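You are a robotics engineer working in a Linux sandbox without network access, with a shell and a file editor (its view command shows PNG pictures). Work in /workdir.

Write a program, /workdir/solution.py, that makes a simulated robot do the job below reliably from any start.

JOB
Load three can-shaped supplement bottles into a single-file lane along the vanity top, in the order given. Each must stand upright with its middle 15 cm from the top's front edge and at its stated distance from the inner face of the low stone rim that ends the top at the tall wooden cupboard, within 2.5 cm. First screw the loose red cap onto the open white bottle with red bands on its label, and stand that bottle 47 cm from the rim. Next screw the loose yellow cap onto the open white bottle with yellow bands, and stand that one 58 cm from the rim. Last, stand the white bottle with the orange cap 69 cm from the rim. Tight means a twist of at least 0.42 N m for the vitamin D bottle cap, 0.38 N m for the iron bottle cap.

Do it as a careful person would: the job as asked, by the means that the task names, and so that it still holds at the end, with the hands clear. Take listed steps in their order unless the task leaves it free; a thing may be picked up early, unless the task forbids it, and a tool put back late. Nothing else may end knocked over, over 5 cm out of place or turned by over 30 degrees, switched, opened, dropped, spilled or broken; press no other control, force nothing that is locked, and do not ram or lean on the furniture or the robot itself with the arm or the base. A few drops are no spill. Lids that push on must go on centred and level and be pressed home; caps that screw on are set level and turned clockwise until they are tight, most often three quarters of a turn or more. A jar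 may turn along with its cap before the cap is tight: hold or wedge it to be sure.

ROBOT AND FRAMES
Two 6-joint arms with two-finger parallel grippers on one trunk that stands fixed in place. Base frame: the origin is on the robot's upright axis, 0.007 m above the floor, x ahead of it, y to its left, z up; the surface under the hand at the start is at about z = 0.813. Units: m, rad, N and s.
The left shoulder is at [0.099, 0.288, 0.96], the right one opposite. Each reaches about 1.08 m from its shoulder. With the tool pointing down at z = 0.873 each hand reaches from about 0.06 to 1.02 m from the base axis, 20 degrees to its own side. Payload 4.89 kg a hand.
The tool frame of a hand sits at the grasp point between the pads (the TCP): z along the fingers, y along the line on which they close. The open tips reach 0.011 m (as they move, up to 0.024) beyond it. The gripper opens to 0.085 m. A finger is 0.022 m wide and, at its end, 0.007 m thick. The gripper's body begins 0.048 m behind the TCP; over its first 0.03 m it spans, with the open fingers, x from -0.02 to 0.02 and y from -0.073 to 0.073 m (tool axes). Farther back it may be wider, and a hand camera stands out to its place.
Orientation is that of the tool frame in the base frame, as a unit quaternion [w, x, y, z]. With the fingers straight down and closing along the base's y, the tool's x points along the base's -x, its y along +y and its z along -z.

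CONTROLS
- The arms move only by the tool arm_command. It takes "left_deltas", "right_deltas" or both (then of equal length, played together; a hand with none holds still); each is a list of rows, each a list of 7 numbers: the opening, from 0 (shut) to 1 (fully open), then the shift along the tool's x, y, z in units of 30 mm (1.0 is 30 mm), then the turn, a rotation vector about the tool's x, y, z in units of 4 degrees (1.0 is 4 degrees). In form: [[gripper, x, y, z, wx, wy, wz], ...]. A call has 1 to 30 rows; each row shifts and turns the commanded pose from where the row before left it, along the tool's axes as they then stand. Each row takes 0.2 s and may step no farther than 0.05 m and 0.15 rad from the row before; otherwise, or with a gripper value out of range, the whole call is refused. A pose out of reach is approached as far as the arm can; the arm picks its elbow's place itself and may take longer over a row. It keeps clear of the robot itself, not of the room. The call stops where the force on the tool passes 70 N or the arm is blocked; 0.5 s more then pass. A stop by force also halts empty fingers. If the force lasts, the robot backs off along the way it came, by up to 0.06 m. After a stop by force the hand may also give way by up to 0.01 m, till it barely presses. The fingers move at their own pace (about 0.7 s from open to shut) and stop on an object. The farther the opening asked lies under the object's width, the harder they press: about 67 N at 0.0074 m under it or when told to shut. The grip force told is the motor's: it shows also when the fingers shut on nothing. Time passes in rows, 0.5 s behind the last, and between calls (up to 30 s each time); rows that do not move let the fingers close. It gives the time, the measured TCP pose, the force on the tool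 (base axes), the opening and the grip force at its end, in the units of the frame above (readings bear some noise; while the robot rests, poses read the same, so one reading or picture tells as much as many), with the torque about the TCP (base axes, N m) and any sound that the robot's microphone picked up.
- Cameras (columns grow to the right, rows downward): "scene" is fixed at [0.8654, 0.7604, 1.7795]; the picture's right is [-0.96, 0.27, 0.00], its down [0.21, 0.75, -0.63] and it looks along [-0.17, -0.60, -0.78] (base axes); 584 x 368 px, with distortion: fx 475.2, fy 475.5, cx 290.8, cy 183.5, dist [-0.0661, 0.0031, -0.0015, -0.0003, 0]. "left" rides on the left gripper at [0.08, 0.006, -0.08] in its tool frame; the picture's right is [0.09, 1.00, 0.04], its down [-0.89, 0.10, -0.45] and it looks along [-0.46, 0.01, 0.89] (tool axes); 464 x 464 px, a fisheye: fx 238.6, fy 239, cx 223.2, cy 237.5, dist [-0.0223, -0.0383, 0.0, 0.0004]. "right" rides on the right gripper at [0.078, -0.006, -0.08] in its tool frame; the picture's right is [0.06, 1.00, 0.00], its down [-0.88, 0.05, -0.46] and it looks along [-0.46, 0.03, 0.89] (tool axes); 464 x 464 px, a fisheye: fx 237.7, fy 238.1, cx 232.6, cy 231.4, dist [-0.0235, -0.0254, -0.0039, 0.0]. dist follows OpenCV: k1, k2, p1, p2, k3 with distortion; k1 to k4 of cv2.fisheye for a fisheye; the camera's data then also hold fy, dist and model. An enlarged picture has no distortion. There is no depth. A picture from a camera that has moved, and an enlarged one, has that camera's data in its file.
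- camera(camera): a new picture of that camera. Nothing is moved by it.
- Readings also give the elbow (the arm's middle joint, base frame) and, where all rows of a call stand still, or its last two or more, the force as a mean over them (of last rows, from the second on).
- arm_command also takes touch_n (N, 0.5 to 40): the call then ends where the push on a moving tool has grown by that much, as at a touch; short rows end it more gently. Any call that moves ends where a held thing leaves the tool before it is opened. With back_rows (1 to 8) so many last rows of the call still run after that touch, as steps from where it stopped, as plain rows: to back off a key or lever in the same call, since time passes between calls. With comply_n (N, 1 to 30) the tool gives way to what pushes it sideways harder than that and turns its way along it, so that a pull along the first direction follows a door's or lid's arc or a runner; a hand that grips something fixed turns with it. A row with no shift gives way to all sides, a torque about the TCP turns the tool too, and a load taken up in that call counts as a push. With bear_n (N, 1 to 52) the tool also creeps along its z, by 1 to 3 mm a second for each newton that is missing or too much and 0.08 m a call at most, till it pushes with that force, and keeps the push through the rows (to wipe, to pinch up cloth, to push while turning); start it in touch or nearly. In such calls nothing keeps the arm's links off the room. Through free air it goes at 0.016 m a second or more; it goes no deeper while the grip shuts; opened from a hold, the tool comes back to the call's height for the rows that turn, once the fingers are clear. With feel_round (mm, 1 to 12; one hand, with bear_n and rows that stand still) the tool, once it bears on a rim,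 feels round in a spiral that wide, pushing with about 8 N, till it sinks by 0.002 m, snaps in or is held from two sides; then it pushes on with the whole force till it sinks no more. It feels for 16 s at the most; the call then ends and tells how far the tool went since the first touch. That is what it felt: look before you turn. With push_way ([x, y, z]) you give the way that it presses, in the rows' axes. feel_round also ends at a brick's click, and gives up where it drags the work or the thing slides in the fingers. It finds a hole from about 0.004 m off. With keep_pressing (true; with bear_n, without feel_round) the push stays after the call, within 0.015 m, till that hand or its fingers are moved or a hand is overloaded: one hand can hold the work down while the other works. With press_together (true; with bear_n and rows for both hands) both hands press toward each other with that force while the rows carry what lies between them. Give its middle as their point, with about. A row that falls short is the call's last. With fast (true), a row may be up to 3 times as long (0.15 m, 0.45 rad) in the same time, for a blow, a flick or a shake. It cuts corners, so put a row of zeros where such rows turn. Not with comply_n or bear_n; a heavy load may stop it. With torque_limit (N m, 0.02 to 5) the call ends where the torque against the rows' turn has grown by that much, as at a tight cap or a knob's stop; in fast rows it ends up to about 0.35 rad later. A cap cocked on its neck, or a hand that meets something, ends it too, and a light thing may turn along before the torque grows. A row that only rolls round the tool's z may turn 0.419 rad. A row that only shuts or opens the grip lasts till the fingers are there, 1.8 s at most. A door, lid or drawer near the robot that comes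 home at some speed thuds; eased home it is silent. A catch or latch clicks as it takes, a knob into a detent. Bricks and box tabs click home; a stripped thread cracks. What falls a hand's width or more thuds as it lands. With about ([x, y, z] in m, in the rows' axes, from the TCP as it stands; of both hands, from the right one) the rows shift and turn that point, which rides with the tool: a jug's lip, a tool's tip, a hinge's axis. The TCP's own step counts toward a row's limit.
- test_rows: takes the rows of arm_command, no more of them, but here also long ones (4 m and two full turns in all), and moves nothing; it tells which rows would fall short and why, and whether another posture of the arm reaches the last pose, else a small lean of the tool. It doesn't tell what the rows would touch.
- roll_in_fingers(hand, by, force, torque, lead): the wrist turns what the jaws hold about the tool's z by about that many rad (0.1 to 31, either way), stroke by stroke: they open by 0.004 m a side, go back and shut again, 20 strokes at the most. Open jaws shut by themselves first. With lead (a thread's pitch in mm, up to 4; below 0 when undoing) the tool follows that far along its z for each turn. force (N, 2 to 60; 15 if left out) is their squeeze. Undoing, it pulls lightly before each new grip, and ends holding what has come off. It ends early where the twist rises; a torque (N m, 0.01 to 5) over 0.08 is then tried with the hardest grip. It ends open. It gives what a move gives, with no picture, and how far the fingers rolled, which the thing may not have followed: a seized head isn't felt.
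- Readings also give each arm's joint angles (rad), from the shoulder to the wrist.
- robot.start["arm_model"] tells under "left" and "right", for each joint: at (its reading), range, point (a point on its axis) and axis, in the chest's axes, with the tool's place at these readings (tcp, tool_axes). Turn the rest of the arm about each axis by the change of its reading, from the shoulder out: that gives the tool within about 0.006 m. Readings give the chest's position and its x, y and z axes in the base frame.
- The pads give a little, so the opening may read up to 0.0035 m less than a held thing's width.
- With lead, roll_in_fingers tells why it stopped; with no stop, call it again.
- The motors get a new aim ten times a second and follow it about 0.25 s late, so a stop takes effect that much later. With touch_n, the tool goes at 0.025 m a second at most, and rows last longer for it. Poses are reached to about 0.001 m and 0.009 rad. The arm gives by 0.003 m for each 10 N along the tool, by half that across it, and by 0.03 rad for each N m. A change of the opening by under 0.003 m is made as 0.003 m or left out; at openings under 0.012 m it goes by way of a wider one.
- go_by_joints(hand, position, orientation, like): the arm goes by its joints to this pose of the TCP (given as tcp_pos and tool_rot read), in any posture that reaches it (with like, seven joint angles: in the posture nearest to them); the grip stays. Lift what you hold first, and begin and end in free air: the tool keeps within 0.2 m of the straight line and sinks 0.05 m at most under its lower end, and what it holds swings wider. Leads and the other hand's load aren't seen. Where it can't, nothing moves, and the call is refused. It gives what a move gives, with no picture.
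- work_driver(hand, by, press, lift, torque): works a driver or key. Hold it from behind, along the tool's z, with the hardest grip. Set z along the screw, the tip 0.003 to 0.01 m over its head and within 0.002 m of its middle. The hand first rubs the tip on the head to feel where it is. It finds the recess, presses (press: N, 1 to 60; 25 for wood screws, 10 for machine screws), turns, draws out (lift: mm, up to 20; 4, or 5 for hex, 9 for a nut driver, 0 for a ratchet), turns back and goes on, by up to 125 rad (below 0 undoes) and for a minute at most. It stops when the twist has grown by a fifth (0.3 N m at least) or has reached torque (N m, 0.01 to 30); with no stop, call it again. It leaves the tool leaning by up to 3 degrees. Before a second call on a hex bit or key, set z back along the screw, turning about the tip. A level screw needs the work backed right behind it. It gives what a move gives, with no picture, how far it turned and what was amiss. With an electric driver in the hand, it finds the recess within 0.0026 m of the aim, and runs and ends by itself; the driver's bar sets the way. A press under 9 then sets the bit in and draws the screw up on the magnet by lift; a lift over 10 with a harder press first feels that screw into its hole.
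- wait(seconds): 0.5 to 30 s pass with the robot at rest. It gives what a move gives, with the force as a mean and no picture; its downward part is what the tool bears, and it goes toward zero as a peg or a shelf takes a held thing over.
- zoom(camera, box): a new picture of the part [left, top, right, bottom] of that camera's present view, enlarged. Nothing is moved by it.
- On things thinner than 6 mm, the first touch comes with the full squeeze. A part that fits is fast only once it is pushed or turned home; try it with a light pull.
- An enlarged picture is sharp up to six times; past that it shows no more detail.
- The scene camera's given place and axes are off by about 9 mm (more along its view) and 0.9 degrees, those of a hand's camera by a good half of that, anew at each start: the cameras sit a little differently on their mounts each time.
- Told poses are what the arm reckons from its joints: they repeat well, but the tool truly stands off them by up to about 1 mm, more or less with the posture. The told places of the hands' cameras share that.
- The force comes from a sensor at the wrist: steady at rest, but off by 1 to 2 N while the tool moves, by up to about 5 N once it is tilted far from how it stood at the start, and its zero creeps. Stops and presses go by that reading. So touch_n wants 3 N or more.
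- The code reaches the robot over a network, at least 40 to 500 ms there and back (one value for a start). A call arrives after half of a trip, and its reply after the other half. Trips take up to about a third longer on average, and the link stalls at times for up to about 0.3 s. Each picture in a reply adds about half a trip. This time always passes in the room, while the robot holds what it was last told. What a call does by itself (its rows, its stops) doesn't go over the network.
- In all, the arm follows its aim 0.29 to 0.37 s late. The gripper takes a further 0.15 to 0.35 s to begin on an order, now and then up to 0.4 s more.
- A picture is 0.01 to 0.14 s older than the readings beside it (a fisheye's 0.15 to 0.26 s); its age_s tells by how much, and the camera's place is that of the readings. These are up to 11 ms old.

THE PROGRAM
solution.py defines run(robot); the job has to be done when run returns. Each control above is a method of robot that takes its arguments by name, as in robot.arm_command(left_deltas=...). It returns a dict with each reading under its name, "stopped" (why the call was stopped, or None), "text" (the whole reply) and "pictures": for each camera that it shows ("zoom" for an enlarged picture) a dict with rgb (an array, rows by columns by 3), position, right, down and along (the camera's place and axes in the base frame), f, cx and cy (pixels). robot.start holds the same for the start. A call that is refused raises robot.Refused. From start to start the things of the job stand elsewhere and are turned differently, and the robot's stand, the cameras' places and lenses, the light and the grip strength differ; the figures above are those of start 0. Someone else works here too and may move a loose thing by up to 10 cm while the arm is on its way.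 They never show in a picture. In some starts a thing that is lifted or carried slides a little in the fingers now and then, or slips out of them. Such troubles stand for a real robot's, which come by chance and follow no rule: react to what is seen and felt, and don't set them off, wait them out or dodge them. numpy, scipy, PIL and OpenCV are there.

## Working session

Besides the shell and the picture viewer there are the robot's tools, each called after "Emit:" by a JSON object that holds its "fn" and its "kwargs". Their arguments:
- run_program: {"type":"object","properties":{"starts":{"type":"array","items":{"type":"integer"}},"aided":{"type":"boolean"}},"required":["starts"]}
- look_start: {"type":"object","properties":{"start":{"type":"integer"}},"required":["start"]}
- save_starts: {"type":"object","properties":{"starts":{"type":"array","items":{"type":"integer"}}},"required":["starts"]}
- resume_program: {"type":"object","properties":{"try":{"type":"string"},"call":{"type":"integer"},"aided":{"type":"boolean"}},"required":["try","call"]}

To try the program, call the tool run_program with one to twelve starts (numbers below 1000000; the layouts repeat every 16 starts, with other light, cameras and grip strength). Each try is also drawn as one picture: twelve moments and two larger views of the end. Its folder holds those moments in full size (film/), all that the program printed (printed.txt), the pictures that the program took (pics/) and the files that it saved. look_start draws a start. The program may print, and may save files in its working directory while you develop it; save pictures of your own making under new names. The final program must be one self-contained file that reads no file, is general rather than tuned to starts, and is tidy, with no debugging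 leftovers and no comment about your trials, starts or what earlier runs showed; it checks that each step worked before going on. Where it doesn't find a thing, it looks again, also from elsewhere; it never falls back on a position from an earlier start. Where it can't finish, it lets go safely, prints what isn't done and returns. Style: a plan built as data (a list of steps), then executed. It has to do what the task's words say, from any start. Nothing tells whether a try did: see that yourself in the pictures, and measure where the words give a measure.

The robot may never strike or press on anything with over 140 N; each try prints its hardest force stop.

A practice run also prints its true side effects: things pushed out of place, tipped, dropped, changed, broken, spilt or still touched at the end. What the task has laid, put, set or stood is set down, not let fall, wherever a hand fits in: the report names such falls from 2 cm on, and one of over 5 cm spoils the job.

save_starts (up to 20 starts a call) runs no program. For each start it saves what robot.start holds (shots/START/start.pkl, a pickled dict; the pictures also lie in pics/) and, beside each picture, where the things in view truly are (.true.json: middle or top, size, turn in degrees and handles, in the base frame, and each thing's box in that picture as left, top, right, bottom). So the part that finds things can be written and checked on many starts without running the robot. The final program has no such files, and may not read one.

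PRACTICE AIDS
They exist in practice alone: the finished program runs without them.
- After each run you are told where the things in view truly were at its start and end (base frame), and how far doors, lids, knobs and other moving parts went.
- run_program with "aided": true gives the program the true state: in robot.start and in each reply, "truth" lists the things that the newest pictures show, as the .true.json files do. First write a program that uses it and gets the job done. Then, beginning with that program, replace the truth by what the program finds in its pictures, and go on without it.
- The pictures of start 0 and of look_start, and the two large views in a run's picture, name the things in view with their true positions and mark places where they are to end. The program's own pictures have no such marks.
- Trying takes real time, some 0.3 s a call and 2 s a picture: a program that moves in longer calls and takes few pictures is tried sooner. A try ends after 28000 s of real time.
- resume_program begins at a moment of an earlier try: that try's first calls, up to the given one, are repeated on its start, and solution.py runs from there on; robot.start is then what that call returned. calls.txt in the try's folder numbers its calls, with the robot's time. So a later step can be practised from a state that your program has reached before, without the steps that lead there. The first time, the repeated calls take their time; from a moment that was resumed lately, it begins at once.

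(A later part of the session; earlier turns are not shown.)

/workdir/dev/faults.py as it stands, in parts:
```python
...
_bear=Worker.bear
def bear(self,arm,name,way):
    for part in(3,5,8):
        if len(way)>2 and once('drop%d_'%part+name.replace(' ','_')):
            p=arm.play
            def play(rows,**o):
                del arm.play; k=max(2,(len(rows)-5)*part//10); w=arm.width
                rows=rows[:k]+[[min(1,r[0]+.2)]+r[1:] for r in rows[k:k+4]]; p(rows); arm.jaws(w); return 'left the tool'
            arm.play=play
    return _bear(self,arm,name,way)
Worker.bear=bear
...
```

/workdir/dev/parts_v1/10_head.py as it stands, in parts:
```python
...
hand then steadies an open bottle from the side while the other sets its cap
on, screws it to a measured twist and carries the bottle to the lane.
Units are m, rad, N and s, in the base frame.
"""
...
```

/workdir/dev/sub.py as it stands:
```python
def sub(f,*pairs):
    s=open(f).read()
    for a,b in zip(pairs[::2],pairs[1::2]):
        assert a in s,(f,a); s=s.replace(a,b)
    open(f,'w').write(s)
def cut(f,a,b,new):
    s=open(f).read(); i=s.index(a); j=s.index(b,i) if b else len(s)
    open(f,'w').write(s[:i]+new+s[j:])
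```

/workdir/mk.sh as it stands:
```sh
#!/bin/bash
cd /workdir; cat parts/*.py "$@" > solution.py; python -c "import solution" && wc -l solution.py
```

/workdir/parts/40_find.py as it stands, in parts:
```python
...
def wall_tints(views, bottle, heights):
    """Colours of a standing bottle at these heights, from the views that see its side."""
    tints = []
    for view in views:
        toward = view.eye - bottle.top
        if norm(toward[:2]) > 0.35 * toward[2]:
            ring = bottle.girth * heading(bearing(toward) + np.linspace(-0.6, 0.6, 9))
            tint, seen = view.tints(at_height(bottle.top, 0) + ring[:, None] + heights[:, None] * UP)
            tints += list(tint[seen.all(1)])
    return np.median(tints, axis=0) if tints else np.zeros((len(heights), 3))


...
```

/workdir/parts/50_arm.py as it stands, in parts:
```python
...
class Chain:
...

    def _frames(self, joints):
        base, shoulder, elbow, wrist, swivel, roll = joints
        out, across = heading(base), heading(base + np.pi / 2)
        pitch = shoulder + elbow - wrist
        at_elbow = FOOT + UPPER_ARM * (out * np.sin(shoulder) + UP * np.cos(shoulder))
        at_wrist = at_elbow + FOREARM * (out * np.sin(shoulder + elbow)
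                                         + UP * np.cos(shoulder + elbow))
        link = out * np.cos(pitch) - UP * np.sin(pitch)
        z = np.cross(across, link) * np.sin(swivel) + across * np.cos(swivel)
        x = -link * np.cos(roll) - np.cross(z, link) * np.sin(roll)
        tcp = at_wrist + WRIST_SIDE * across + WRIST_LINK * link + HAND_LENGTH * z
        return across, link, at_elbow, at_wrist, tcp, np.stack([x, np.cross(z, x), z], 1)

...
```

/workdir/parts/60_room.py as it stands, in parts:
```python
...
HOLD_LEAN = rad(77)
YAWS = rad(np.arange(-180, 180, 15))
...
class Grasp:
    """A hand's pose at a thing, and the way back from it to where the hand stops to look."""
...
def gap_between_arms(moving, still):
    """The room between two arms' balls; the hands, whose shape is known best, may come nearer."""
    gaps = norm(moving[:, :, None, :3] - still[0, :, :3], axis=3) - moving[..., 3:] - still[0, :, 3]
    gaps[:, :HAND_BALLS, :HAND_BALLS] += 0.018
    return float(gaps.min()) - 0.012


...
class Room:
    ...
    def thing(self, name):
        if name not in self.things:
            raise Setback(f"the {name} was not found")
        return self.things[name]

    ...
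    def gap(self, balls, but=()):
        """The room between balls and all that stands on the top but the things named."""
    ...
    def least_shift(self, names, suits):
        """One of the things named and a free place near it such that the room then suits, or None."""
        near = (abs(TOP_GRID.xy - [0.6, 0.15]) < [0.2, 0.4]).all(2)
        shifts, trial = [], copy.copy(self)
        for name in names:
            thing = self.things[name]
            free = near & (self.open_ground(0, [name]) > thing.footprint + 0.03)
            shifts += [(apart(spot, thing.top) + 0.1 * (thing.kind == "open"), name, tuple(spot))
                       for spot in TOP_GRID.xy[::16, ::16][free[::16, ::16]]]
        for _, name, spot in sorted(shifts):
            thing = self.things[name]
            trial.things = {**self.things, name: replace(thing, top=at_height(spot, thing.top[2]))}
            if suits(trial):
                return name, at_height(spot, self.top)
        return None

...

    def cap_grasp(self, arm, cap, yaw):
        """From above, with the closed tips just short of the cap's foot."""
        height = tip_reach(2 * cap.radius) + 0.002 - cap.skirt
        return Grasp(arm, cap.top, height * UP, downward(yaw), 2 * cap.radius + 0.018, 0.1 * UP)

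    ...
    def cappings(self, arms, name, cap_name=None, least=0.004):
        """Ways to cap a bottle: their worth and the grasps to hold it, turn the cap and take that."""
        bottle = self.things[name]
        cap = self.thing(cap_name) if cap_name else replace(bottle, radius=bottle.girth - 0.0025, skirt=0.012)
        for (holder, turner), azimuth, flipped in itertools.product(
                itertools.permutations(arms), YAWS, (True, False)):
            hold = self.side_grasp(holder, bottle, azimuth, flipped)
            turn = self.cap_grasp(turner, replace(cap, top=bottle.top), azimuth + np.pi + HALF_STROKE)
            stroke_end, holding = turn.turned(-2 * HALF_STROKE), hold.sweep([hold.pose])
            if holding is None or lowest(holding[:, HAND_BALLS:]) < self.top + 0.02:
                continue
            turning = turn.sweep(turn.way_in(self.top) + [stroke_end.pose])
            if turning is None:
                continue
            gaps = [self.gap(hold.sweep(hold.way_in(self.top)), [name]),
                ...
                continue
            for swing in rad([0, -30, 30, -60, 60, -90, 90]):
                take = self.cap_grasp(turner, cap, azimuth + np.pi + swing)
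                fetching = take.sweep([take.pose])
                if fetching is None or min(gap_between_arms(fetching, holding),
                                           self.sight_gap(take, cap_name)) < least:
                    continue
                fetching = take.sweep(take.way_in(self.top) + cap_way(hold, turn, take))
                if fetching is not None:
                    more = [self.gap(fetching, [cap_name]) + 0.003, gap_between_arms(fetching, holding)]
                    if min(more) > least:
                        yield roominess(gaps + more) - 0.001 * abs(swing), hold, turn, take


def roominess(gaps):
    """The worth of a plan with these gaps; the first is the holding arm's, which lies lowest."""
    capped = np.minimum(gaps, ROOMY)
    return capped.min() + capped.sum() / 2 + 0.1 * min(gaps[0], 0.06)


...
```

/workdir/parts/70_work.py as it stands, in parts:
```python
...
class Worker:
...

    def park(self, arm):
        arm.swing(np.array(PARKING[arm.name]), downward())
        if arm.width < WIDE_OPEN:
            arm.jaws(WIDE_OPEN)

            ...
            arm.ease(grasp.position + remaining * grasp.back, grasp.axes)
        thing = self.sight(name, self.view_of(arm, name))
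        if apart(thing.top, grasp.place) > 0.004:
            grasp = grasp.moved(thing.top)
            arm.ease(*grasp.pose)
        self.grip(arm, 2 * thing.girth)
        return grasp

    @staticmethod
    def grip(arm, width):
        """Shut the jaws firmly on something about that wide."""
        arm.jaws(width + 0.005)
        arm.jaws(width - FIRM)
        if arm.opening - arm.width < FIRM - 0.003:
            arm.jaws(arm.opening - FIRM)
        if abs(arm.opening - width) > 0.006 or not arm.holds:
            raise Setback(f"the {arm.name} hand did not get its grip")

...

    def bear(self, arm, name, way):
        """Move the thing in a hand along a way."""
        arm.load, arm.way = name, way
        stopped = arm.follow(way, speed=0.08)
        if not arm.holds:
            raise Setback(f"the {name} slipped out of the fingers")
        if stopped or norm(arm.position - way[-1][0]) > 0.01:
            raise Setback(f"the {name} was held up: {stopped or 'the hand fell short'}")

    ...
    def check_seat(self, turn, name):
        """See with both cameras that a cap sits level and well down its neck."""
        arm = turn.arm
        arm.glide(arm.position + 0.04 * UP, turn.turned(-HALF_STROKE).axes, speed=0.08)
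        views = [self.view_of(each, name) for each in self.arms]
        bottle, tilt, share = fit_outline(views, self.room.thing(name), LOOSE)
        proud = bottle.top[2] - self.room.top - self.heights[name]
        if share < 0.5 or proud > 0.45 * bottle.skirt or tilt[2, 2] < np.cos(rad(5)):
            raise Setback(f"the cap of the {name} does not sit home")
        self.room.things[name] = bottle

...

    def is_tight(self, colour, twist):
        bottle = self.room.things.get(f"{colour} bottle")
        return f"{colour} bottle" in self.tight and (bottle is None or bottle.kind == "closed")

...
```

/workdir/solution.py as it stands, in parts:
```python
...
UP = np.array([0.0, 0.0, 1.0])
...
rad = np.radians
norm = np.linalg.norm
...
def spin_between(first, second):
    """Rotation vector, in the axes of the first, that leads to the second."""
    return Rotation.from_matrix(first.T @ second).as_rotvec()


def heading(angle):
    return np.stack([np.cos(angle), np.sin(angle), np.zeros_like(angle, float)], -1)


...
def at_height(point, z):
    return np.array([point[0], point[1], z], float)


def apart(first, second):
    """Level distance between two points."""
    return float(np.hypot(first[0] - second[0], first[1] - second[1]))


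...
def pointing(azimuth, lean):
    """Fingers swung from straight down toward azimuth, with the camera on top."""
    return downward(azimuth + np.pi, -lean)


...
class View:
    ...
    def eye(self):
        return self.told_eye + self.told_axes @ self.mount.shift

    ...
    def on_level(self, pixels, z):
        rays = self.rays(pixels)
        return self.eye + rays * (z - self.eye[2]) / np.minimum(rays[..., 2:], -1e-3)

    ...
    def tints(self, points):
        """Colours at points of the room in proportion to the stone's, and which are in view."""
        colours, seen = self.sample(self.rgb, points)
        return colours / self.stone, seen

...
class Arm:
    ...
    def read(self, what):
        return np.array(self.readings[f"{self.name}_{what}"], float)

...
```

Emit:
{"fn": "run_program", "kwargs": {"starts": [21,23,38,34]}}

```text
start 21: the program ran to its end; ended at 1013 s after 513 calls; force stops 0; side effects: none; picture: runs/028_start21/film.png
truly, at the start (base frame, m): iron bottle middle [0.57, 0.12, 0.859], turned -80.0 degrees; middle of the vanity top top [0.815, 0.052, 0.819], turned -92.0 degrees; vitamin D bottle middle [0.569, 0.034, 0.863], turned -64.0 degrees; vitamin C bottle middle [0.923, -0.12, 0.857], turned -92.0 degrees; cough syrup cap middle [0.492, -0.316, 0.908], turned -103.0 degrees; antacid flip lid middle [0.544, -0.368, 0.94], turned to -0.0 degrees (shut 0.0, open 165.0); antacid bottle cap middle [0.545, -0.368, 0.933], turned -148.0 degrees; cough syrup bottle middle [0.492, -0.316, 0.866], turned -103.0 degrees; antacid bottle middle [0.545, -0.368, 0.878], turned -148.0 degrees; softgel blister middle [0.718, -0.158, 0.823], turned -62.0 degrees; vitamin D bottle cap middle [0.691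, 0.206, 0.826], turned -71.0 degrees; cream carton scrap middle [0.513, -0.454, 0.885], turned 6.0 degrees; caplet blister middle [0.514, -0.452, 0.866], turned -76.0 degrees; caplet blister middle [0.504, -0.459, 0.873], turned -83.0 degrees; caplet blister middle [0.515, -0.45, 0.859], turned -100.0 degrees; saline packet middle [0.617, -0.459, 0.873], turned 95.0 degrees
truly, at the end (base frame, m): iron bottle middle [0.611, -0.252, 0.859], turned -96.0 degrees; middle of the vanity top top [0.815, 0.052, 0.819], turned -92.0 degrees; vitamin D bottle middle [0.614, -0.142, 0.863], turned -67.0 degrees; vitamin C bottle middle [0.612, -0.035, 0.857], turned -78.0 degrees; antacid flip lid middle [0.544, -0.368, 0.94], turned to -0.0 degrees (shut 0.0, open 165.0); antacid bottle cap middle [0.545, -0.368, 0.933], turned -148.0 degrees; cough syrup cap middle [0.492, -0.316, 0.908], turned -103.0 degrees; cream carton scrap middle [0.513, -0.454, 0.885], turned 6.0 degrees; caplet blister middle [0.504, -0.459, 0.873], turned -83.0 degrees; caplet blister middle [0.514, -0.452, 0.866], turned -76.0 degrees; cough syrup bottle middle [0.492, -0.316, 0.866], turned -103.0 degrees; caplet blister middle [0.515, -0.45, 0.859], turned -100.0 degrees; antacid bottle middle [0.545, -0.368, 0.878], turned -148.0 degrees; cotton swab middle [0.504, -0.524, 0.858], turned -86.0 degrees; cold sore gel tube middle [0.522, -0.521, 0.862], turned 3.0 degrees; medicine organizer case middle [0.563, -0.525, 0.87], turned -86.0 degrees
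truly, parts that move: antacid flip lid turns from 0 (shut) to 165 (open) degrees: -0 at the start, -0 to -0 on the way, -0 at the end; printer power key slides from 0 (shut) to 2 (open) mm: -0 at the start, -0 to -0 on the way, -0 at the end; scale tare button slides from 0 (shut) to 2 (open) mm: -0 at the start, -0 to -0 on the way, -0 at the end; next name key slides from 0 (shut) to 2 (open) mm: -0 at the start, -0 to -0 on the way, -0 at the end; print key slides from 0 (shut) to 2 (open) mm: -0 at the start, -0 to -0 on the way, -0 at the end; tape cover turns from 0 (shut) to 115 (open) degrees: -0 at the start, -0 to -0 on the way, -0 at the end; thermometer key slides from 0 (shut) to 2 (open) mm: -0 at the start, -0 to -0 on the way, -0 at the end; Monday lid turns from 0 (shut) to 125 (open) degrees: -0 at the start, -0 to -0 on the way, -0 at the end
Done: screw the red cap onto the bottle with red bands.
Done: stand that bottle 47 cm from the rim.
Done: screw the yellow cap onto the bottle with yellow bands.
Done: stand that bottle 58 cm from the rim.
fault lay_orange_bottle
laid [ 0.61810351 -0.03202204  0.86908646] 119.99999999999999
Setback: laid.
All three bottles stand capped in the lane.

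start 23: the program ran to its end; ended at 1180 s after 588 calls; force stops 0; side effects: vitamin d tab tipped; vitamin d tab tipped; picture: runs/028_start23/film.png
truly, at the start (base frame, m): iron bottle middle [0.632, 0.184, 0.859], turned 133.0 degrees; middle of the vanity top top [0.841, 0.145, 0.819], turned -88.0 degrees; vitamin D bottle middle [0.643, 0.422, 0.863], turned 59.0 degrees; vitamin C bottle middle [0.952, -0.039, 0.857], turned -90.0 degrees; cough syrup cap middle [0.543, -0.245, 0.908], turned -93.0 degrees; antacid flip lid middle [0.579, -0.298, 0.94], turned to -0.0 degrees (shut 0.0, open 165.0); antacid bottle cap middle [0.579, -0.298, 0.933], turned -125.0 degrees; cough syrup bottle middle [0.543, -0.245, 0.866], turned -93.0 degrees; antacid bottle middle [0.579, -0.298, 0.878], turned -125.0 degrees; cream carton scrap middle [0.571, -0.379, 0.885], turned 9.0 degrees; caplet blister middle [0.563, -0.385, 0.873], turned -79.0 degrees; caplet blister middle [0.573, -0.378, 0.866], turned -72.0 degrees; caplet blister middle [0.574, -0.376, 0.859], turned -96.0 degrees; printer power key middle [0.79, 0.384, 0.864], slid to -0.0 (shut 0.0, open 0.002); saline packet middle [0.675, -0.378, 0.873], turned 98.0 degrees; next name key middle [0.811, 0.357, 0.864], slid to -0.0 (shut 0.0, open 0.002)
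truly, at the end (base frame, m): iron bottle middle [0.656, -0.173, 0.859], turned 133.0 degrees; middle of the vanity top top [0.841, 0.145, 0.819], turned -88.0 degrees; vitamin D bottle middle [0.648, -0.06, 0.863], turned 43.0 degrees; vitamin C bottle middle [0.65, 0.046, 0.857], turned -105.0 degrees; antacid flip lid middle [0.579, -0.298, 0.94], turned to -0.0 degrees (shut 0.0, open 165.0); antacid bottle cap middle [0.579, -0.298, 0.933], turned -125.0 degrees; cream carton scrap middle [0.571, -0.379, 0.885], turned 9.0 degrees; cough syrup cap middle [0.543, -0.245, 0.908], turned -93.0 degrees; caplet blister middle [0.563, -0.385, 0.873], turned -79.0 degrees; cotton swab middle [0.567, -0.45, 0.858], turned -82.0 degrees; cold sore gel tube middle [0.585, -0.447, 0.862], turned 7.0 degrees; antacid bottle middle [0.579, -0.298, 0.878], turned -125.0 degrees; cough syrup bottle middle [0.543, -0.245, 0.866], turned -93.0 degrees; softgel blister middle [0.589, -0.521, 0.86], turned -89.0 degrees; cold tablet packet middle [0.636, -0.485, 0.883], turned -83.0 degrees; medicine organizer case middle [0.626, -0.447, 0.87], turned -82.0 degrees
truly, parts that move: antacid flip lid turns from 0 (shut) to 165 (open) degrees: -0 at the start, -0 to -0 on the way, -0 at the end; printer power key slides from 0 (shut) to 2 (open) mm: -0 at the start, -0 to -0 on the way, -0 at the end; next name key slides from 0 (shut) to 2 (open) mm: -0 at the start, -0 to -0 on the way, -0 at the end; thermometer key slides from 0 (shut) to 2 (open) mm: -0 at the start, -0 to -0 on the way, -0 at the end; tape cover turns from 0 (shut) to 115 (open) degrees: -0 at the start, -0 to -0 on the way, -0 at the end; print key slides from 0 (shut) to 2 (open) mm: -0 at the start,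 -0 to -0 on the way, -0 at the end; scale tare button slides from 0 (shut) to 2 (open) mm: -0 at the start, -0 to -0 on the way, -0 at the end; Monday lid turns from 0 (shut) to 125 (open) degrees: -0 at the start, -0 to -0 on the way, -0 at the end
Done: screw the red cap onto the bottle with red bands.
Done: stand that bottle 47 cm from the rim.
Done: screw the yellow cap onto the bottle with yellow bands.
fault lay_yellow_bottle
laid [ 0.65374162 -0.06158255  0.86980567] 59.99999999999999
Setback: laid.
Done: stand the bottle with the orange cap 69 cm from the rim.
All three bottles stand capped in the lane.

start 38: the program ran to its end; ended at 1146 s after 561 calls; force stops 0; side effects: none; picture: runs/028_start38/film.png
truly, at the start (base frame, m): 
truly, at the end (base frame, m): iron bottle middle [0.685, -0.274, 0.86], turned -73.0 degrees; middle of the vanity top top [0.886, 0.033, 0.82], turned -91.0 degrees; vitamin D bottle middle [0.687, -0.164, 0.864], turned -158.0 degrees; vitamin C bottle middle [0.691, -0.054, 0.858], turned -2.0 degrees; cough syrup cap middle [0.564, -0.344, 0.909], turned -115.0 degrees; antacid flip lid middle [0.621, -0.386, 0.941], turned to -0.0 degrees (shut 0.0, open 165.0); antacid bottle cap middle [0.621, -0.386, 0.934], turned -82.0 degrees; cream carton scrap middle [0.589, -0.477, 0.886], turned 6.0 degrees; caplet blister middle [0.588, -0.476, 0.882], turned -88.0 degrees; cough syrup bottle middle [0.564, -0.344, 0.867], turned -115.0 degrees; caplet blister middle [0.581, -0.482, 0.875], turned -82.0 degrees; caplet blister middle [0.591, -0.475, 0.868], turned -75.0 degrees; caplet blister middle [0.592, -0.473, 0.86], turned -99.0 degrees; antacid bottle middle [0.621, -0.386,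 0.879], turned -82.0 degrees; gel tube cap middle [0.598, -0.512, 0.866], turned 4.0 degrees; cotton swab middle [0.581, -0.547, 0.859], turned -85.0 degrees
truly, parts that move: antacid flip lid turns from 0 (shut) to 165 (open) degrees: -0 at the start, -0 to -0 on the way, -0 at the end; scale tare button slides from 0 (shut) to 2 (open) mm: -0 at the start, -0 to -0 on the way, -0 at the end; printer power key slides from 0 (shut) to 2 (open) mm: -0 at the start, -0 to -0 on the way, -0 at the end; print key slides from 0 (shut) to 2 (open) mm: -0 at the start, -0 to -0 on the way, -0 at the end; next name key slides from 0 (shut) to 2 (open) mm: -0 at the start, -0 to -0 on the way, -0 at the end; thermometer key slides from 0 (shut) to 2 (open) mm: -0 at the start, -0 to -0 on the way, -0 at the end; tape cover turns from 0 (shut) to 115 (open) degrees: -0 at the start, -0 to -0 on the way, -0 at the end; Monday lid turns from 0 (shut) to 125 (open) degrees: -0 at the start, -0 to -0 on the way, -0 at the end
fault flip
Done: screw the red cap onto the bottle with red bands.
Done: stand that bottle 47 cm from the rim.
Done: screw the yellow cap onto the bottle with yellow bands.
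Done: stand that bottle 58 cm from the rim.
Done: stand the bottle with the orange cap 69 cm from the rim.
All three bottles stand capped in the lane.

start 34: the program ran to its end; ended at 1221 s after 581 calls; force stops 0; side effects: none; picture: runs/028_start34/film.png
truly, at the start (base frame, m): iron bottle middle [0.586, 0.006, 0.856], turned 84.0 degrees; middle of the vanity top top [0.866, -0.026, 0.816], turned -96.0 degrees; vitamin D bottle middle [0.62, 0.142, 0.86], turned 127.0 degrees; vitamin C bottle middle [0.966, -0.213, 0.854], turned -96.0 degrees; antacid flip lid middle [0.564, -0.421, 0.937], turned to -0.0 degrees (shut 0.0, open 165.0); antacid bottle cap middle [0.565, -0.421, 0.93], turned -153.0 degrees; cough syrup cap middle [0.517, -0.375, 0.905], turned -126.0 degrees; antacid bottle middle [0.565, -0.421, 0.875], turned -153.0 degrees; cough syrup bottle middle [0.517, -0.375, 0.863], turned -126.0 degrees; cream carton scrap middle [0.528, -0.509, 0.882], turned 1.0 degrees; caplet blister middle [0.526, -0.508, 0.878], turned -93.0 degrees; saline packet middle [0.631, -0.522, 0.87], turned 90.0 degrees; saline packet middle [0.631, -0.526, 0.868], turned 90.0 degrees; caplet blister middle [0.529, -0.508, 0.864], turned -80.0 degrees; caplet blister middle [0.519, -0.514, 0.871], turned -87.0 degrees; caplet blister middle [0.53, -0.506, 0.856], turned -104.0 degrees
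truly, at the end (base frame, m): iron bottle middle [0.64, -0.315, 0.856], turned 81.0 degrees; middle of the vanity top top [0.866, -0.026, 0.816], turned -96.0 degrees; vitamin D bottle middle [0.651, -0.205, 0.86], turned 127.0 degrees; vitamin C bottle middle [0.664, -0.096, 0.854], turned -63.0 degrees; cough syrup cap middle [0.517, -0.375, 0.905], turned -126.0 degrees; antacid flip lid middle [0.564, -0.421, 0.937], turned to -0.0 degrees (shut 0.0, open 165.0); antacid bottle cap middle [0.565, -0.421, 0.93], turned -153.0 degrees; cream carton scrap middle [0.528, -0.509, 0.882], turned 1.0 degrees; cough syrup bottle middle [0.517, -0.375, 0.863], turned -126.0 degrees; caplet blister middle [0.526, -0.508, 0.878], turned -93.0 degrees; caplet blister middle [0.519, -0.514, 0.871], turned -87.0 degrees; antacid bottle middle [0.565, -0.421, 0.875], turned -153.0 degrees; caplet blister middle [0.529, -0.508, 0.864], turned -80.0 degrees; gel tube cap middle [0.533, -0.544, 0.862], turned -1.0 degrees; cotton swab middle [0.514, -0.578, 0.855], turned -90.0 degrees; cold sore gel tube middle [0.532, -0.577, 0.859], turned -1.0 degrees
truly, parts that move: antacid flip lid turns from 0 (shut) to 165 (open) degrees: -0 at the start, -0 to -0 on the way, -0 at the end; scale tare button slides from 0 (shut) to 2 (open) mm: -0 at the start, -0 to -0 on the way, -0 at the end; printer power key slides from 0 (shut) to 2 (open) mm: -0 at the start, -0 to -0 on the way, -0 at the end; next name key slides from 0 (shut) to 2 (open) mm: -0 at the start, -0 to -0 on the way, -0 at the end; print key slides from 0 (shut) to 2 (open) mm: -0 at the start, -0 to -0 on the way, -0 at the end; thermometer key slides from 0 (shut) to 2 (open) mm: -0 at the start, -0 to -0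 on the way, -0 at the end; tape cover turns from 0 (shut) to 115 (open) degrees: -0 at the start, -0 to -0 on the way, -0 at the end; Monday lid turns from 0 (shut) to 125 (open) degrees: -0 at the start, -0 to -0 on the way, -0 at the end
fault neck1_red_cap
Setback: the red cap slid in the fingers.
Done: screw the red cap onto the bottle with red bands.
Done: stand that bottle 47 cm from the rim.
Done: screw the yellow cap onto the bottle with yellow bands.
Done: stand that bottle 58 cm from the rim.
Done: stand the bottle with the orange cap 69 cm from the rim.
All three bottles stand capped in the lane.
```

```bash
cd /workdir && grep "closed \w* 2 5" runs/027_start404/log.txt runs/016_start18/log.txt runs/012_start3/log.txt| cut -c1-170; cat dev/mont.py; grep -h "closed \w* 2 5" runs/0[12]*/log.txt | sed 's/.*tilt //' | awk '{print $1}' | sort -n | tail -12 | tr '\n' ' '
```

```text
runs/027_start404/log.txt: 343.7 fit 10 closed red 2 5 top [0.5908 0.0096 0.9134] d_mm [ 1.1 -0.2  1.4] r 0.0217 tilt 2.7 share 1.0
runs/027_start404/log.txt: 638.8 fit 30 closed yellow 2 5 top [0.5933 0.3222 0.9208] d_mm [1.2 0.4 1.1] r 0.0238 tilt 3.6 share 0.98
runs/016_start18/log.txt:1302.2 fit 30 closed red 2 5 top [0.587  0.0066 0.901 ] d_mm [0.3 0.5 0.9] r 0.0215 tilt 4.2 share 1.0
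runs/016_start18/log.txt:1785.4 fit 52 closed yellow 2 5 top [0.6218 0.1421 0.909 ] d_mm [0.2 0.6 1.4] r 0.0237 tilt 3.2 share 1.0
runs/012_start3/log.txt: 314.8 fit 8 closed red 2 5 top [0.5857 0.2187 0.8957] d_mm [ 0.2  0.1 -0.2] r 0.0218 tilt 3.3 share 0.89
runs/012_start3/log.txt: 539.0 fit 21 closed yellow 2 5 top [0.5626 0.3522 0.9032] d_mm [ 0.  -0.1 -0.8] r 0.024 tilt 1.5 share 1.0
import sys, cv2, numpy as np
def mont(files, out, cols, scale=1.0, labels=None):
    ims=[cv2.imread(f) if isinstance(f,str) else f for f in files]
    ims=[cv2.resize(i,None,fx=scale,fy=scale,interpolation=cv2.INTER_CUBIC) if scale!=1 else i.copy() for i in ims]
    h=max(i.shape[0] for i in ims); w=max(i.shape[1] for i in ims)
    rows=(len(ims)+cols-1)//cols
    M=np.zeros((rows*h,cols*w,3),np.uint8)
    for k,i in enumerate(ims):
        if labels: cv2.putText(i,str(labels[k]),(4,16),0,0.5,(0,255,0),1)
        M[k//cols*h:k//cols*h+i.shape[0],k%cols*w:k%cols*w+i.shape[1]]=i
    cv2.imwrite(out,M)
if __name__=='__main__':
    mont(sys.argv[4:],sys.argv[1],int(sys.argv[2]),float(sys.argv[3]),[f[-28:] for f in sys.argv[4:]])
2.1 2.2 2.4 2.4 2.5 2.7 2.9 3.2 3.2 3.3 3.6 4.2 
```

```bash
cd /workdir && python dev/mont.py view/m.png 2 1 runs/027_start404/f030.jpg runs/027_start404/f031.jpg runs/016_start18/f030.jpg runs/016_start18/f031.jpg
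```

```text
(no output)
```

View /workdir/view/m.png

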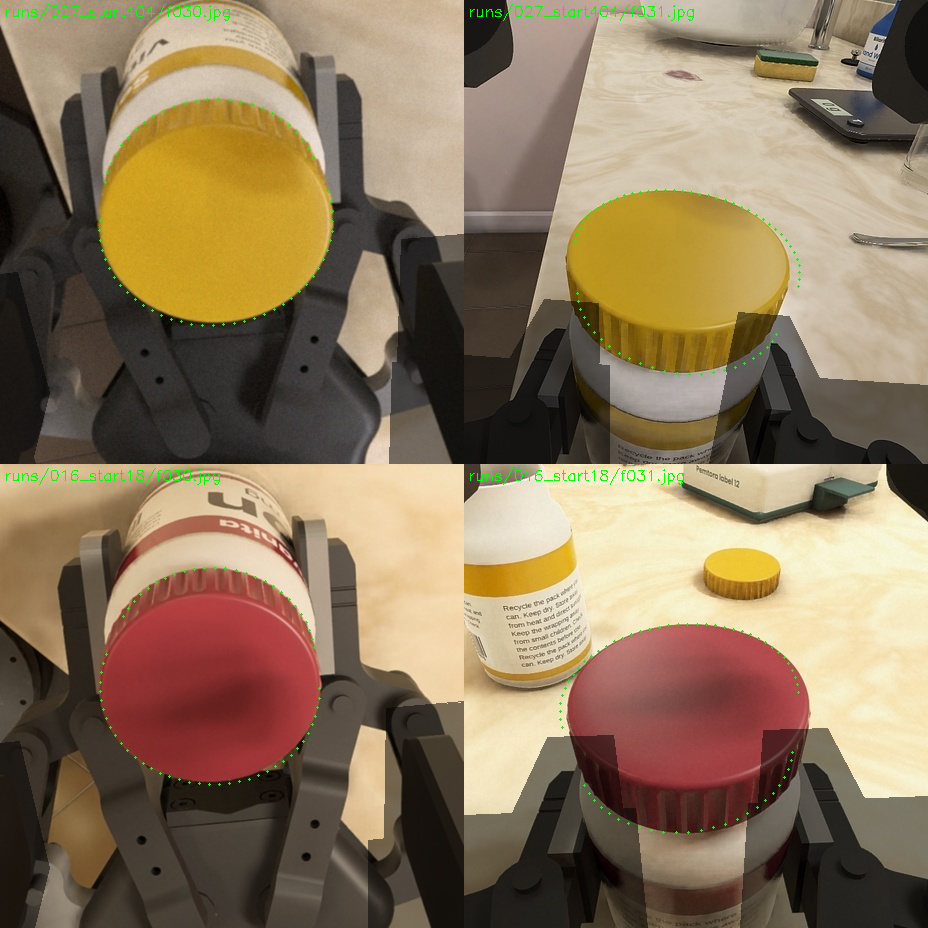

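```bash
cd /workdir && python - <<'EOF'
exec(open('dev/sub.py').read())
sub('parts/70_work.py','proud > 0.45 * bottle.skirt or tilt[2, 2] < np.cos(rad(5))','proud > 0.55 * bottle.skirt or tilt[2, 2] < np.cos(rad(8))')
EOF
./mk.sh; awk 'length>100{print FILENAME":"FNR": "length": "$0}' parts/*.py; python -m pyflakes solution.py 2>&1 | head; python -m pycodestyle --max-line-length=100 solution.py 2>&1 | head -3
python - <<'EOF'
import ast,re,collections
s=open('/workdir/solution.py').read(); t=ast.parse(s)
names=[n.name for n in ast.walk(t) if isinstance(n,(ast.FunctionDef,ast.ClassDef))]+[x.id for n in t.body if isinstance(n,ast.Assign) for x in ast.walk(n.targets[0]) if isinstance(x,ast.Name)]+[a.asname or a.name for n in t.body if isinstance(n,(ast.Import,ast.ImportFrom)) for a in n.names]
print([n for n in names if len(re.findall(r'\b'+n+r'\b',s))<2])
for f in ast.walk(t):
    if isinstance(f,ast.FunctionDef):
        st={n.id for n in ast.walk(f) if isinstance(n,ast.Name) and isinstance(n.ctx,ast.Store)}|{a.arg for a in f.args.args}
        ld={n.id for n in ast.walk(f) if isinstance(n,ast.Name) and isinstance(n.ctx,ast.Load)}
        if st-ld-{'_'}: print(f.name,st-ld-{'_'})
EOF
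```

```text
1680 solution.py
parts/40_find.py:63: 101:     drifts = [np.float32((view.on_level(pixels, view.eye[2] - 1) - view.eye)[..., 1::-1] / grid.cell)
parts/40_find.py:147: 101:             tint, seen = view.tints(at_height(bottle.top, 0) + ring[:, None] + heights[:, None] * UP)
parts/40_find.py:160: 101:     """The steepest edge near each point of an outline: its pixel, its slope and whether it shows."""
parts/40_find.py:218: 106:     """The cap or bottle that would have this disc as its top, and the share of its outline that shows."""
parts/40_find.py:313: 101:     edge = np.maximum(all_x, 0) / np.maximum(count, 1) * rise * ndimage.minimum_filter(count > 0, 25)
parts/50_arm.py:189: 102:             if norm(self.position - position) < 0.001 and norm(spin_between(self.axes, axes)) < 0.012:
parts/60_room.py:91: 104:         solid = ndimage.binary_opening(ndimage.binary_closing(self.clutter, iterations=2), iterations=5)
parts/60_room.py:95: 106:         self.tree = cKDTree(np.vstack([np.column_stack([cells, self.top + heights - drop])[heights > drop]
parts/60_room.py:138: 102:         """One of the things named and a free place near it such that the room then suits, or None."""
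parts/60_room.py:167: 103:         return [at_height(place, self.top) for place in (ends[0], bends[lengths.argmin(), 0], ends[1])]
parts/60_room.py:177: 101:         return Grasp(arm, bottle.top, offset, pointing(azimuth, HOLD_LEAN), 2 * bottle.girth + 0.026,
parts/60_room.py:191: 101:         eyes = grasp.position + grasp.axes @ grasp.arm.lens_place + np.outer([0, 0.5, 1], grasp.back)
parts/60_room.py:219: 103:             places = np.column_stack([np.interp(parts * marks[-1], marks, own) for own in zip(*route)])
parts/60_room.py:247: 104:         azimuths, leans = ([thing.azimuth], (15, 30, 45, 60)) if thing.kind == "lying" else (YAWS, [45])
parts/60_room.py:259: 102:         """Ways to cap a bottle: their worth and the grasps to hold it, turn the cap and take that."""
parts/60_room.py:261: 110:         cap = self.thing(cap_name) if cap_name else replace(bottle, radius=bottle.girth - 0.0025, skirt=0.012)
parts/60_room.py:265: 102:             turn = self.cap_grasp(turner, replace(cap, top=bottle.top), azimuth + np.pi + HALF_STROKE)
parts/60_room.py:288: 104:                     more = [self.gap(fetching, [cap_name]) + 0.003, gap_between_arms(fetching, holding)]
parts/60_room.py:306: 102:         way.append((above + 0.02 * ahead + np.copysign(0.1, (start - above) @ aside) * aside, square))
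parts/70_work.py:73: 102:         """Yellow and orange caps look alike in some light; their bottles' heights tell them apart."""
parts/70_work.py:78: 107:                 colour = min(("orange", "yellow"), key=lambda c: abs(self.heights[f"{c} bottle"] - height))
parts/70_work.py:93: 101:         for name in sorted((self.tight | {"orange bottle"}) & (self.heights.keys() - things.keys())):
parts/70_work.py:249: 104:         return [name for name, thing in self.room.things.items() if thing.kind in ("lying", "upturned")]
python3.13: No module named pyflakes
python3.13: No module named pycodestyle
['run', '__post_init__']
_frames {'self'}
cap_grasp {'self'}
park {'self'}
bear {'self'}
is_tight {'twist'}
```

```bash
cd /workdir && cp -r parts dev/parts_v2 && python - <<'EOF'
exec(open('dev/sub.py').read())
sub('parts/40_find.py',
'''    drifts = [np.float32((view.on_level(pixels, view.eye[2] - 1) - view.eye)[..., 1::-1] / grid.cell)
              for view in views]
''','''    drifts = (view.on_level(pixels, view.eye[2] - 1) - view.eye for view in views)
    drifts = [np.float32(drift[..., 1::-1] / grid.cell) for drift in drifts]
''',
'''    tints = []
    for view in views:
        toward''','''    axis, tints = at_height(bottle.top, 0) + heights[:, None] * UP, []
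    for view in views:
        toward''',
'view.tints(at_height(bottle.top, 0) + ring[:, None] + heights[:, None] * UP)','view.tints(axis + ring[:, None])',
'"""The steepest edge near each point of an outline: its pixel, its slope and whether it shows."""','"""The steepest edge near each point of an outline: its pixel, its slope and if it shows."""',
'"""The cap or bottle that would have this disc as its top, and the share of its outline that shows."""','"""The cap or bottle with this disc as its top, and the share of its outline that shows."""',
'''    edge = np.maximum(all_x, 0) / np.maximum(count, 1) * rise * ndimage.minimum_filter(count > 0, 25)
''','''    well_in_view = ndimage.minimum_filter(count > 0, 25)
    edge = np.maximum(all_x, 0) / np.maximum(count, 1) * rise * well_in_view
''')
sub('parts/50_arm.py',
'''            if norm(self.position - position) < 0.001 and norm(spin_between(self.axes, axes)) < 0.012:
''','''            shift, turn = self.position - position, spin_between(self.axes, axes)
            if norm(shift) < 0.001 and norm(turn) < 0.012:
''','    def _frames(self, joints):','    @staticmethod\n    def _frames(joints):')
sub('parts/60_room.py',
'''        solid = ndimage.binary_opening(ndimage.binary_closing(self.clutter, iterations=2), iterations=5)
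        solid = ndimage.binary_dilation(solid, iterations=2)
''','''        solid = ndimage.binary_closing(self.clutter, iterations=2)
        solid = ndimage.binary_dilation(ndimage.binary_opening(solid, iterations=5), iterations=2)
''',
'''        self.tree = cKDTree(np.vstack([np.column_stack([cells, self.top + heights - drop])[heights > drop]
                                       for drop in np.arange(0.004, 0.17, 0.012)]))
''','''        layers = [np.column_stack([cells, self.top + heights - drop])[heights > drop]
                  for drop in np.arange(0.004, 0.17, 0.012)]
        self.tree = cKDTree(np.vstack(layers))
''',
'"""One of the things named and a free place near it such that the room then suits, or None."""','"""One of the things named and the nearest place for it at which the room suits, or None."""',
'''        return [at_height(place, self.top) for place in (ends[0], bends[lengths.argmin(), 0], ends[1])]
''','''        bend = bends[lengths.argmin(), 0]
        return [at_height(place, self.top) for place in (ends[0], bend, ends[1])]
''',
'''        return Grasp(arm, bottle.top, offset, pointing(azimuth, HOLD_LEAN), 2 * bottle.girth + 0.026,
                     0.1 * UP - 0.065 * heading(azimuth), flipped)
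''','''        return Grasp(arm, bottle.top, offset, pointing(azimuth, HOLD_LEAN),
                     2 * bottle.girth + 0.026, 0.1 * UP - 0.065 * heading(azimuth), flipped)
''',
'''        eyes = grasp.position + grasp.axes @ grasp.arm.lens_place + np.outer([0, 0.5, 1], grasp.back)
''','''        eye = grasp.position + grasp.axes @ grasp.arm.lens_place
        eyes = eye + np.outer([0, 0.5, 1], grasp.back)
''',
'''            places = np.column_stack([np.interp(parts * marks[-1], marks, own) for own in zip(*route)])
''','''            places = np.transpose([np.interp(parts * marks[-1], marks, own) for own in zip(*route)])
''',
'''        thing = self.things[name]
        azimuths, leans = ([thing.azimuth], (15, 30, 45, 60)) if thing.kind == "lying" else (YAWS, [45])
''','''        thing, azimuths, leans = self.things[name], YAWS, [45]
        if thing.kind == "lying":
            azimuths, leans = [thing.azimuth], [15, 30, 45, 60]
''',
'"""Ways to cap a bottle: their worth and the grasps to hold it, turn the cap and take that."""','"""Ways to cap a bottle: their worth and the grasps to hold it, turn and fetch the cap."""',
'''        bottle = self.things[name]
        cap = self.thing(cap_name) if cap_name else replace(bottle, radius=bottle.girth - 0.0025, skirt=0.012)
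''','''        bottle = self.things[name]
        own_cap = replace(bottle, radius=bottle.girth - 0.0025, skirt=0.012)
        cap = self.thing(cap_name) if cap_name else own_cap
        on_bottle = replace(cap, top=bottle.top)
''',
'self.cap_grasp(turner, replace(cap, top=bottle.top), azimuth','self.cap_grasp(turner, on_bottle, azimuth',
'''                if fetching is not None:
                    more = [self.gap(fetching, [cap_name]) + 0.003, gap_between_arms(fetching, holding)]
                    if min(more) > least:
                        yield roominess(gaps + more) - 0.001 * abs(swing), hold, turn, take
''','''                if fetching is None:
                    continue
                more = [self.gap(fetching, [cap_name]) + 0.003, gap_between_arms(fetching, holding)]
                if min(more) > least:
                    yield roominess(gaps + more) - 0.001 * abs(swing), hold, turn, take
''',
'''        way.append((above + 0.02 * ahead + np.copysign(0.1, (start - above) @ aside) * aside, square))
''','''        beside = above + np.copysign(0.1, (start - above) @ aside) * aside
        way.append((beside + 0.02 * ahead, square))
''','    def cap_grasp(self, arm, cap, yaw):','    @staticmethod\n    def cap_grasp(arm, cap, yaw):')
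sub('parts/70_work.py',
'''"""Yellow and orange caps look alike in some light; their bottles' heights tell them apart."""''','''"""Yellow and orange caps can look alike; their bottles' heights tell them apart."""''',
'''                colour = min(("orange", "yellow"), key=lambda c: abs(self.heights[f"{c} bottle"] - height))
''','''                colour = min(("orange", "yellow"),
                             key=lambda each: abs(self.heights[f"{each} bottle"] - height))
''',
'''        for name in sorted((self.tight | {"orange bottle"}) & (self.heights.keys() - things.keys())):
''','''        missing = self.heights.keys() - things.keys()
        for name in sorted(missing & (self.tight | {"orange bottle"})):
''',
'''        return [name for name, thing in self.room.things.items() if thing.kind in ("lying", "upturned")]
''','''        things = self.room.things
        return [name for name in things if things[name].kind in ("lying", "upturned")]
''','    def park(self, arm):','    @staticmethod\n    def park(arm):','    def bear(self, arm, name, way):','    @staticmethod\n    def bear(arm, name, way):',
'    def is_tight(self, colour, twist):','    def is_tight(self, colour, **_):')
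sub('dev/faults.py','return _bear(self,arm,name,way)','return _bear(arm,name,way)')
sub('parts/10_head.py','''on, screws it to a measured twist and carries the bottle to the lane.
Units''','''on and screws it home to a measured twist. Capped bottles are carried low over
the top to the lane. Units''')
EOF
./mk.sh; awk 'length>100{print FILENAME":"FNR": "length": "$0}' parts/*.py; head -9 solution.py; grep -n "#" solution.py | grep -v "# ---"; grep -n "open(\|pickle\|print(" solution.py
```

```text
1697 solution.py
"""Cap two supplement bottles and stand three in a lane along the vanity top.

The hand cameras survey the top and are calibrated against its marbling. One
hand then steadies an open bottle from the side while the other sets its cap
on and screws it home to a measured twist. Capped bottles are carried low over
the top to the lane. Units are m, rad, N and s, in the base frame.
"""
import copy
import itertools
314:# Rings on a closed bottle, from the face of its cap over its bands to its bottom: where each
315:# lies from the middle as a part of the length, its radius, which way it faces along the
316:# bottle, and how it counts when it is vivid.
323:# Ways in which an outline may change in a fit: x, y, z, radius, skirt and a tilt about x, y, z.
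579:        # White plastic is a little cooler than the stone.
971:        # Shadows and reflections leave low, thin fringes round the job's things.
1120:            # A corner of each finger tip takes the cap, so that the tips clear the top.
1204:# Where each hand stops to look at the top: x, y, and yaw and lean in degrees.
354:    def footprint(self):
1677:            print(f"Done: {step.what}.")
1688:                print("All three bottles stand capped in the lane.")
1691:            print(f"Setback: {trouble}.")
1695:        print(f"The hands are not clear: {trouble}.")
1697:        print(f"Not done: {what}.")
```

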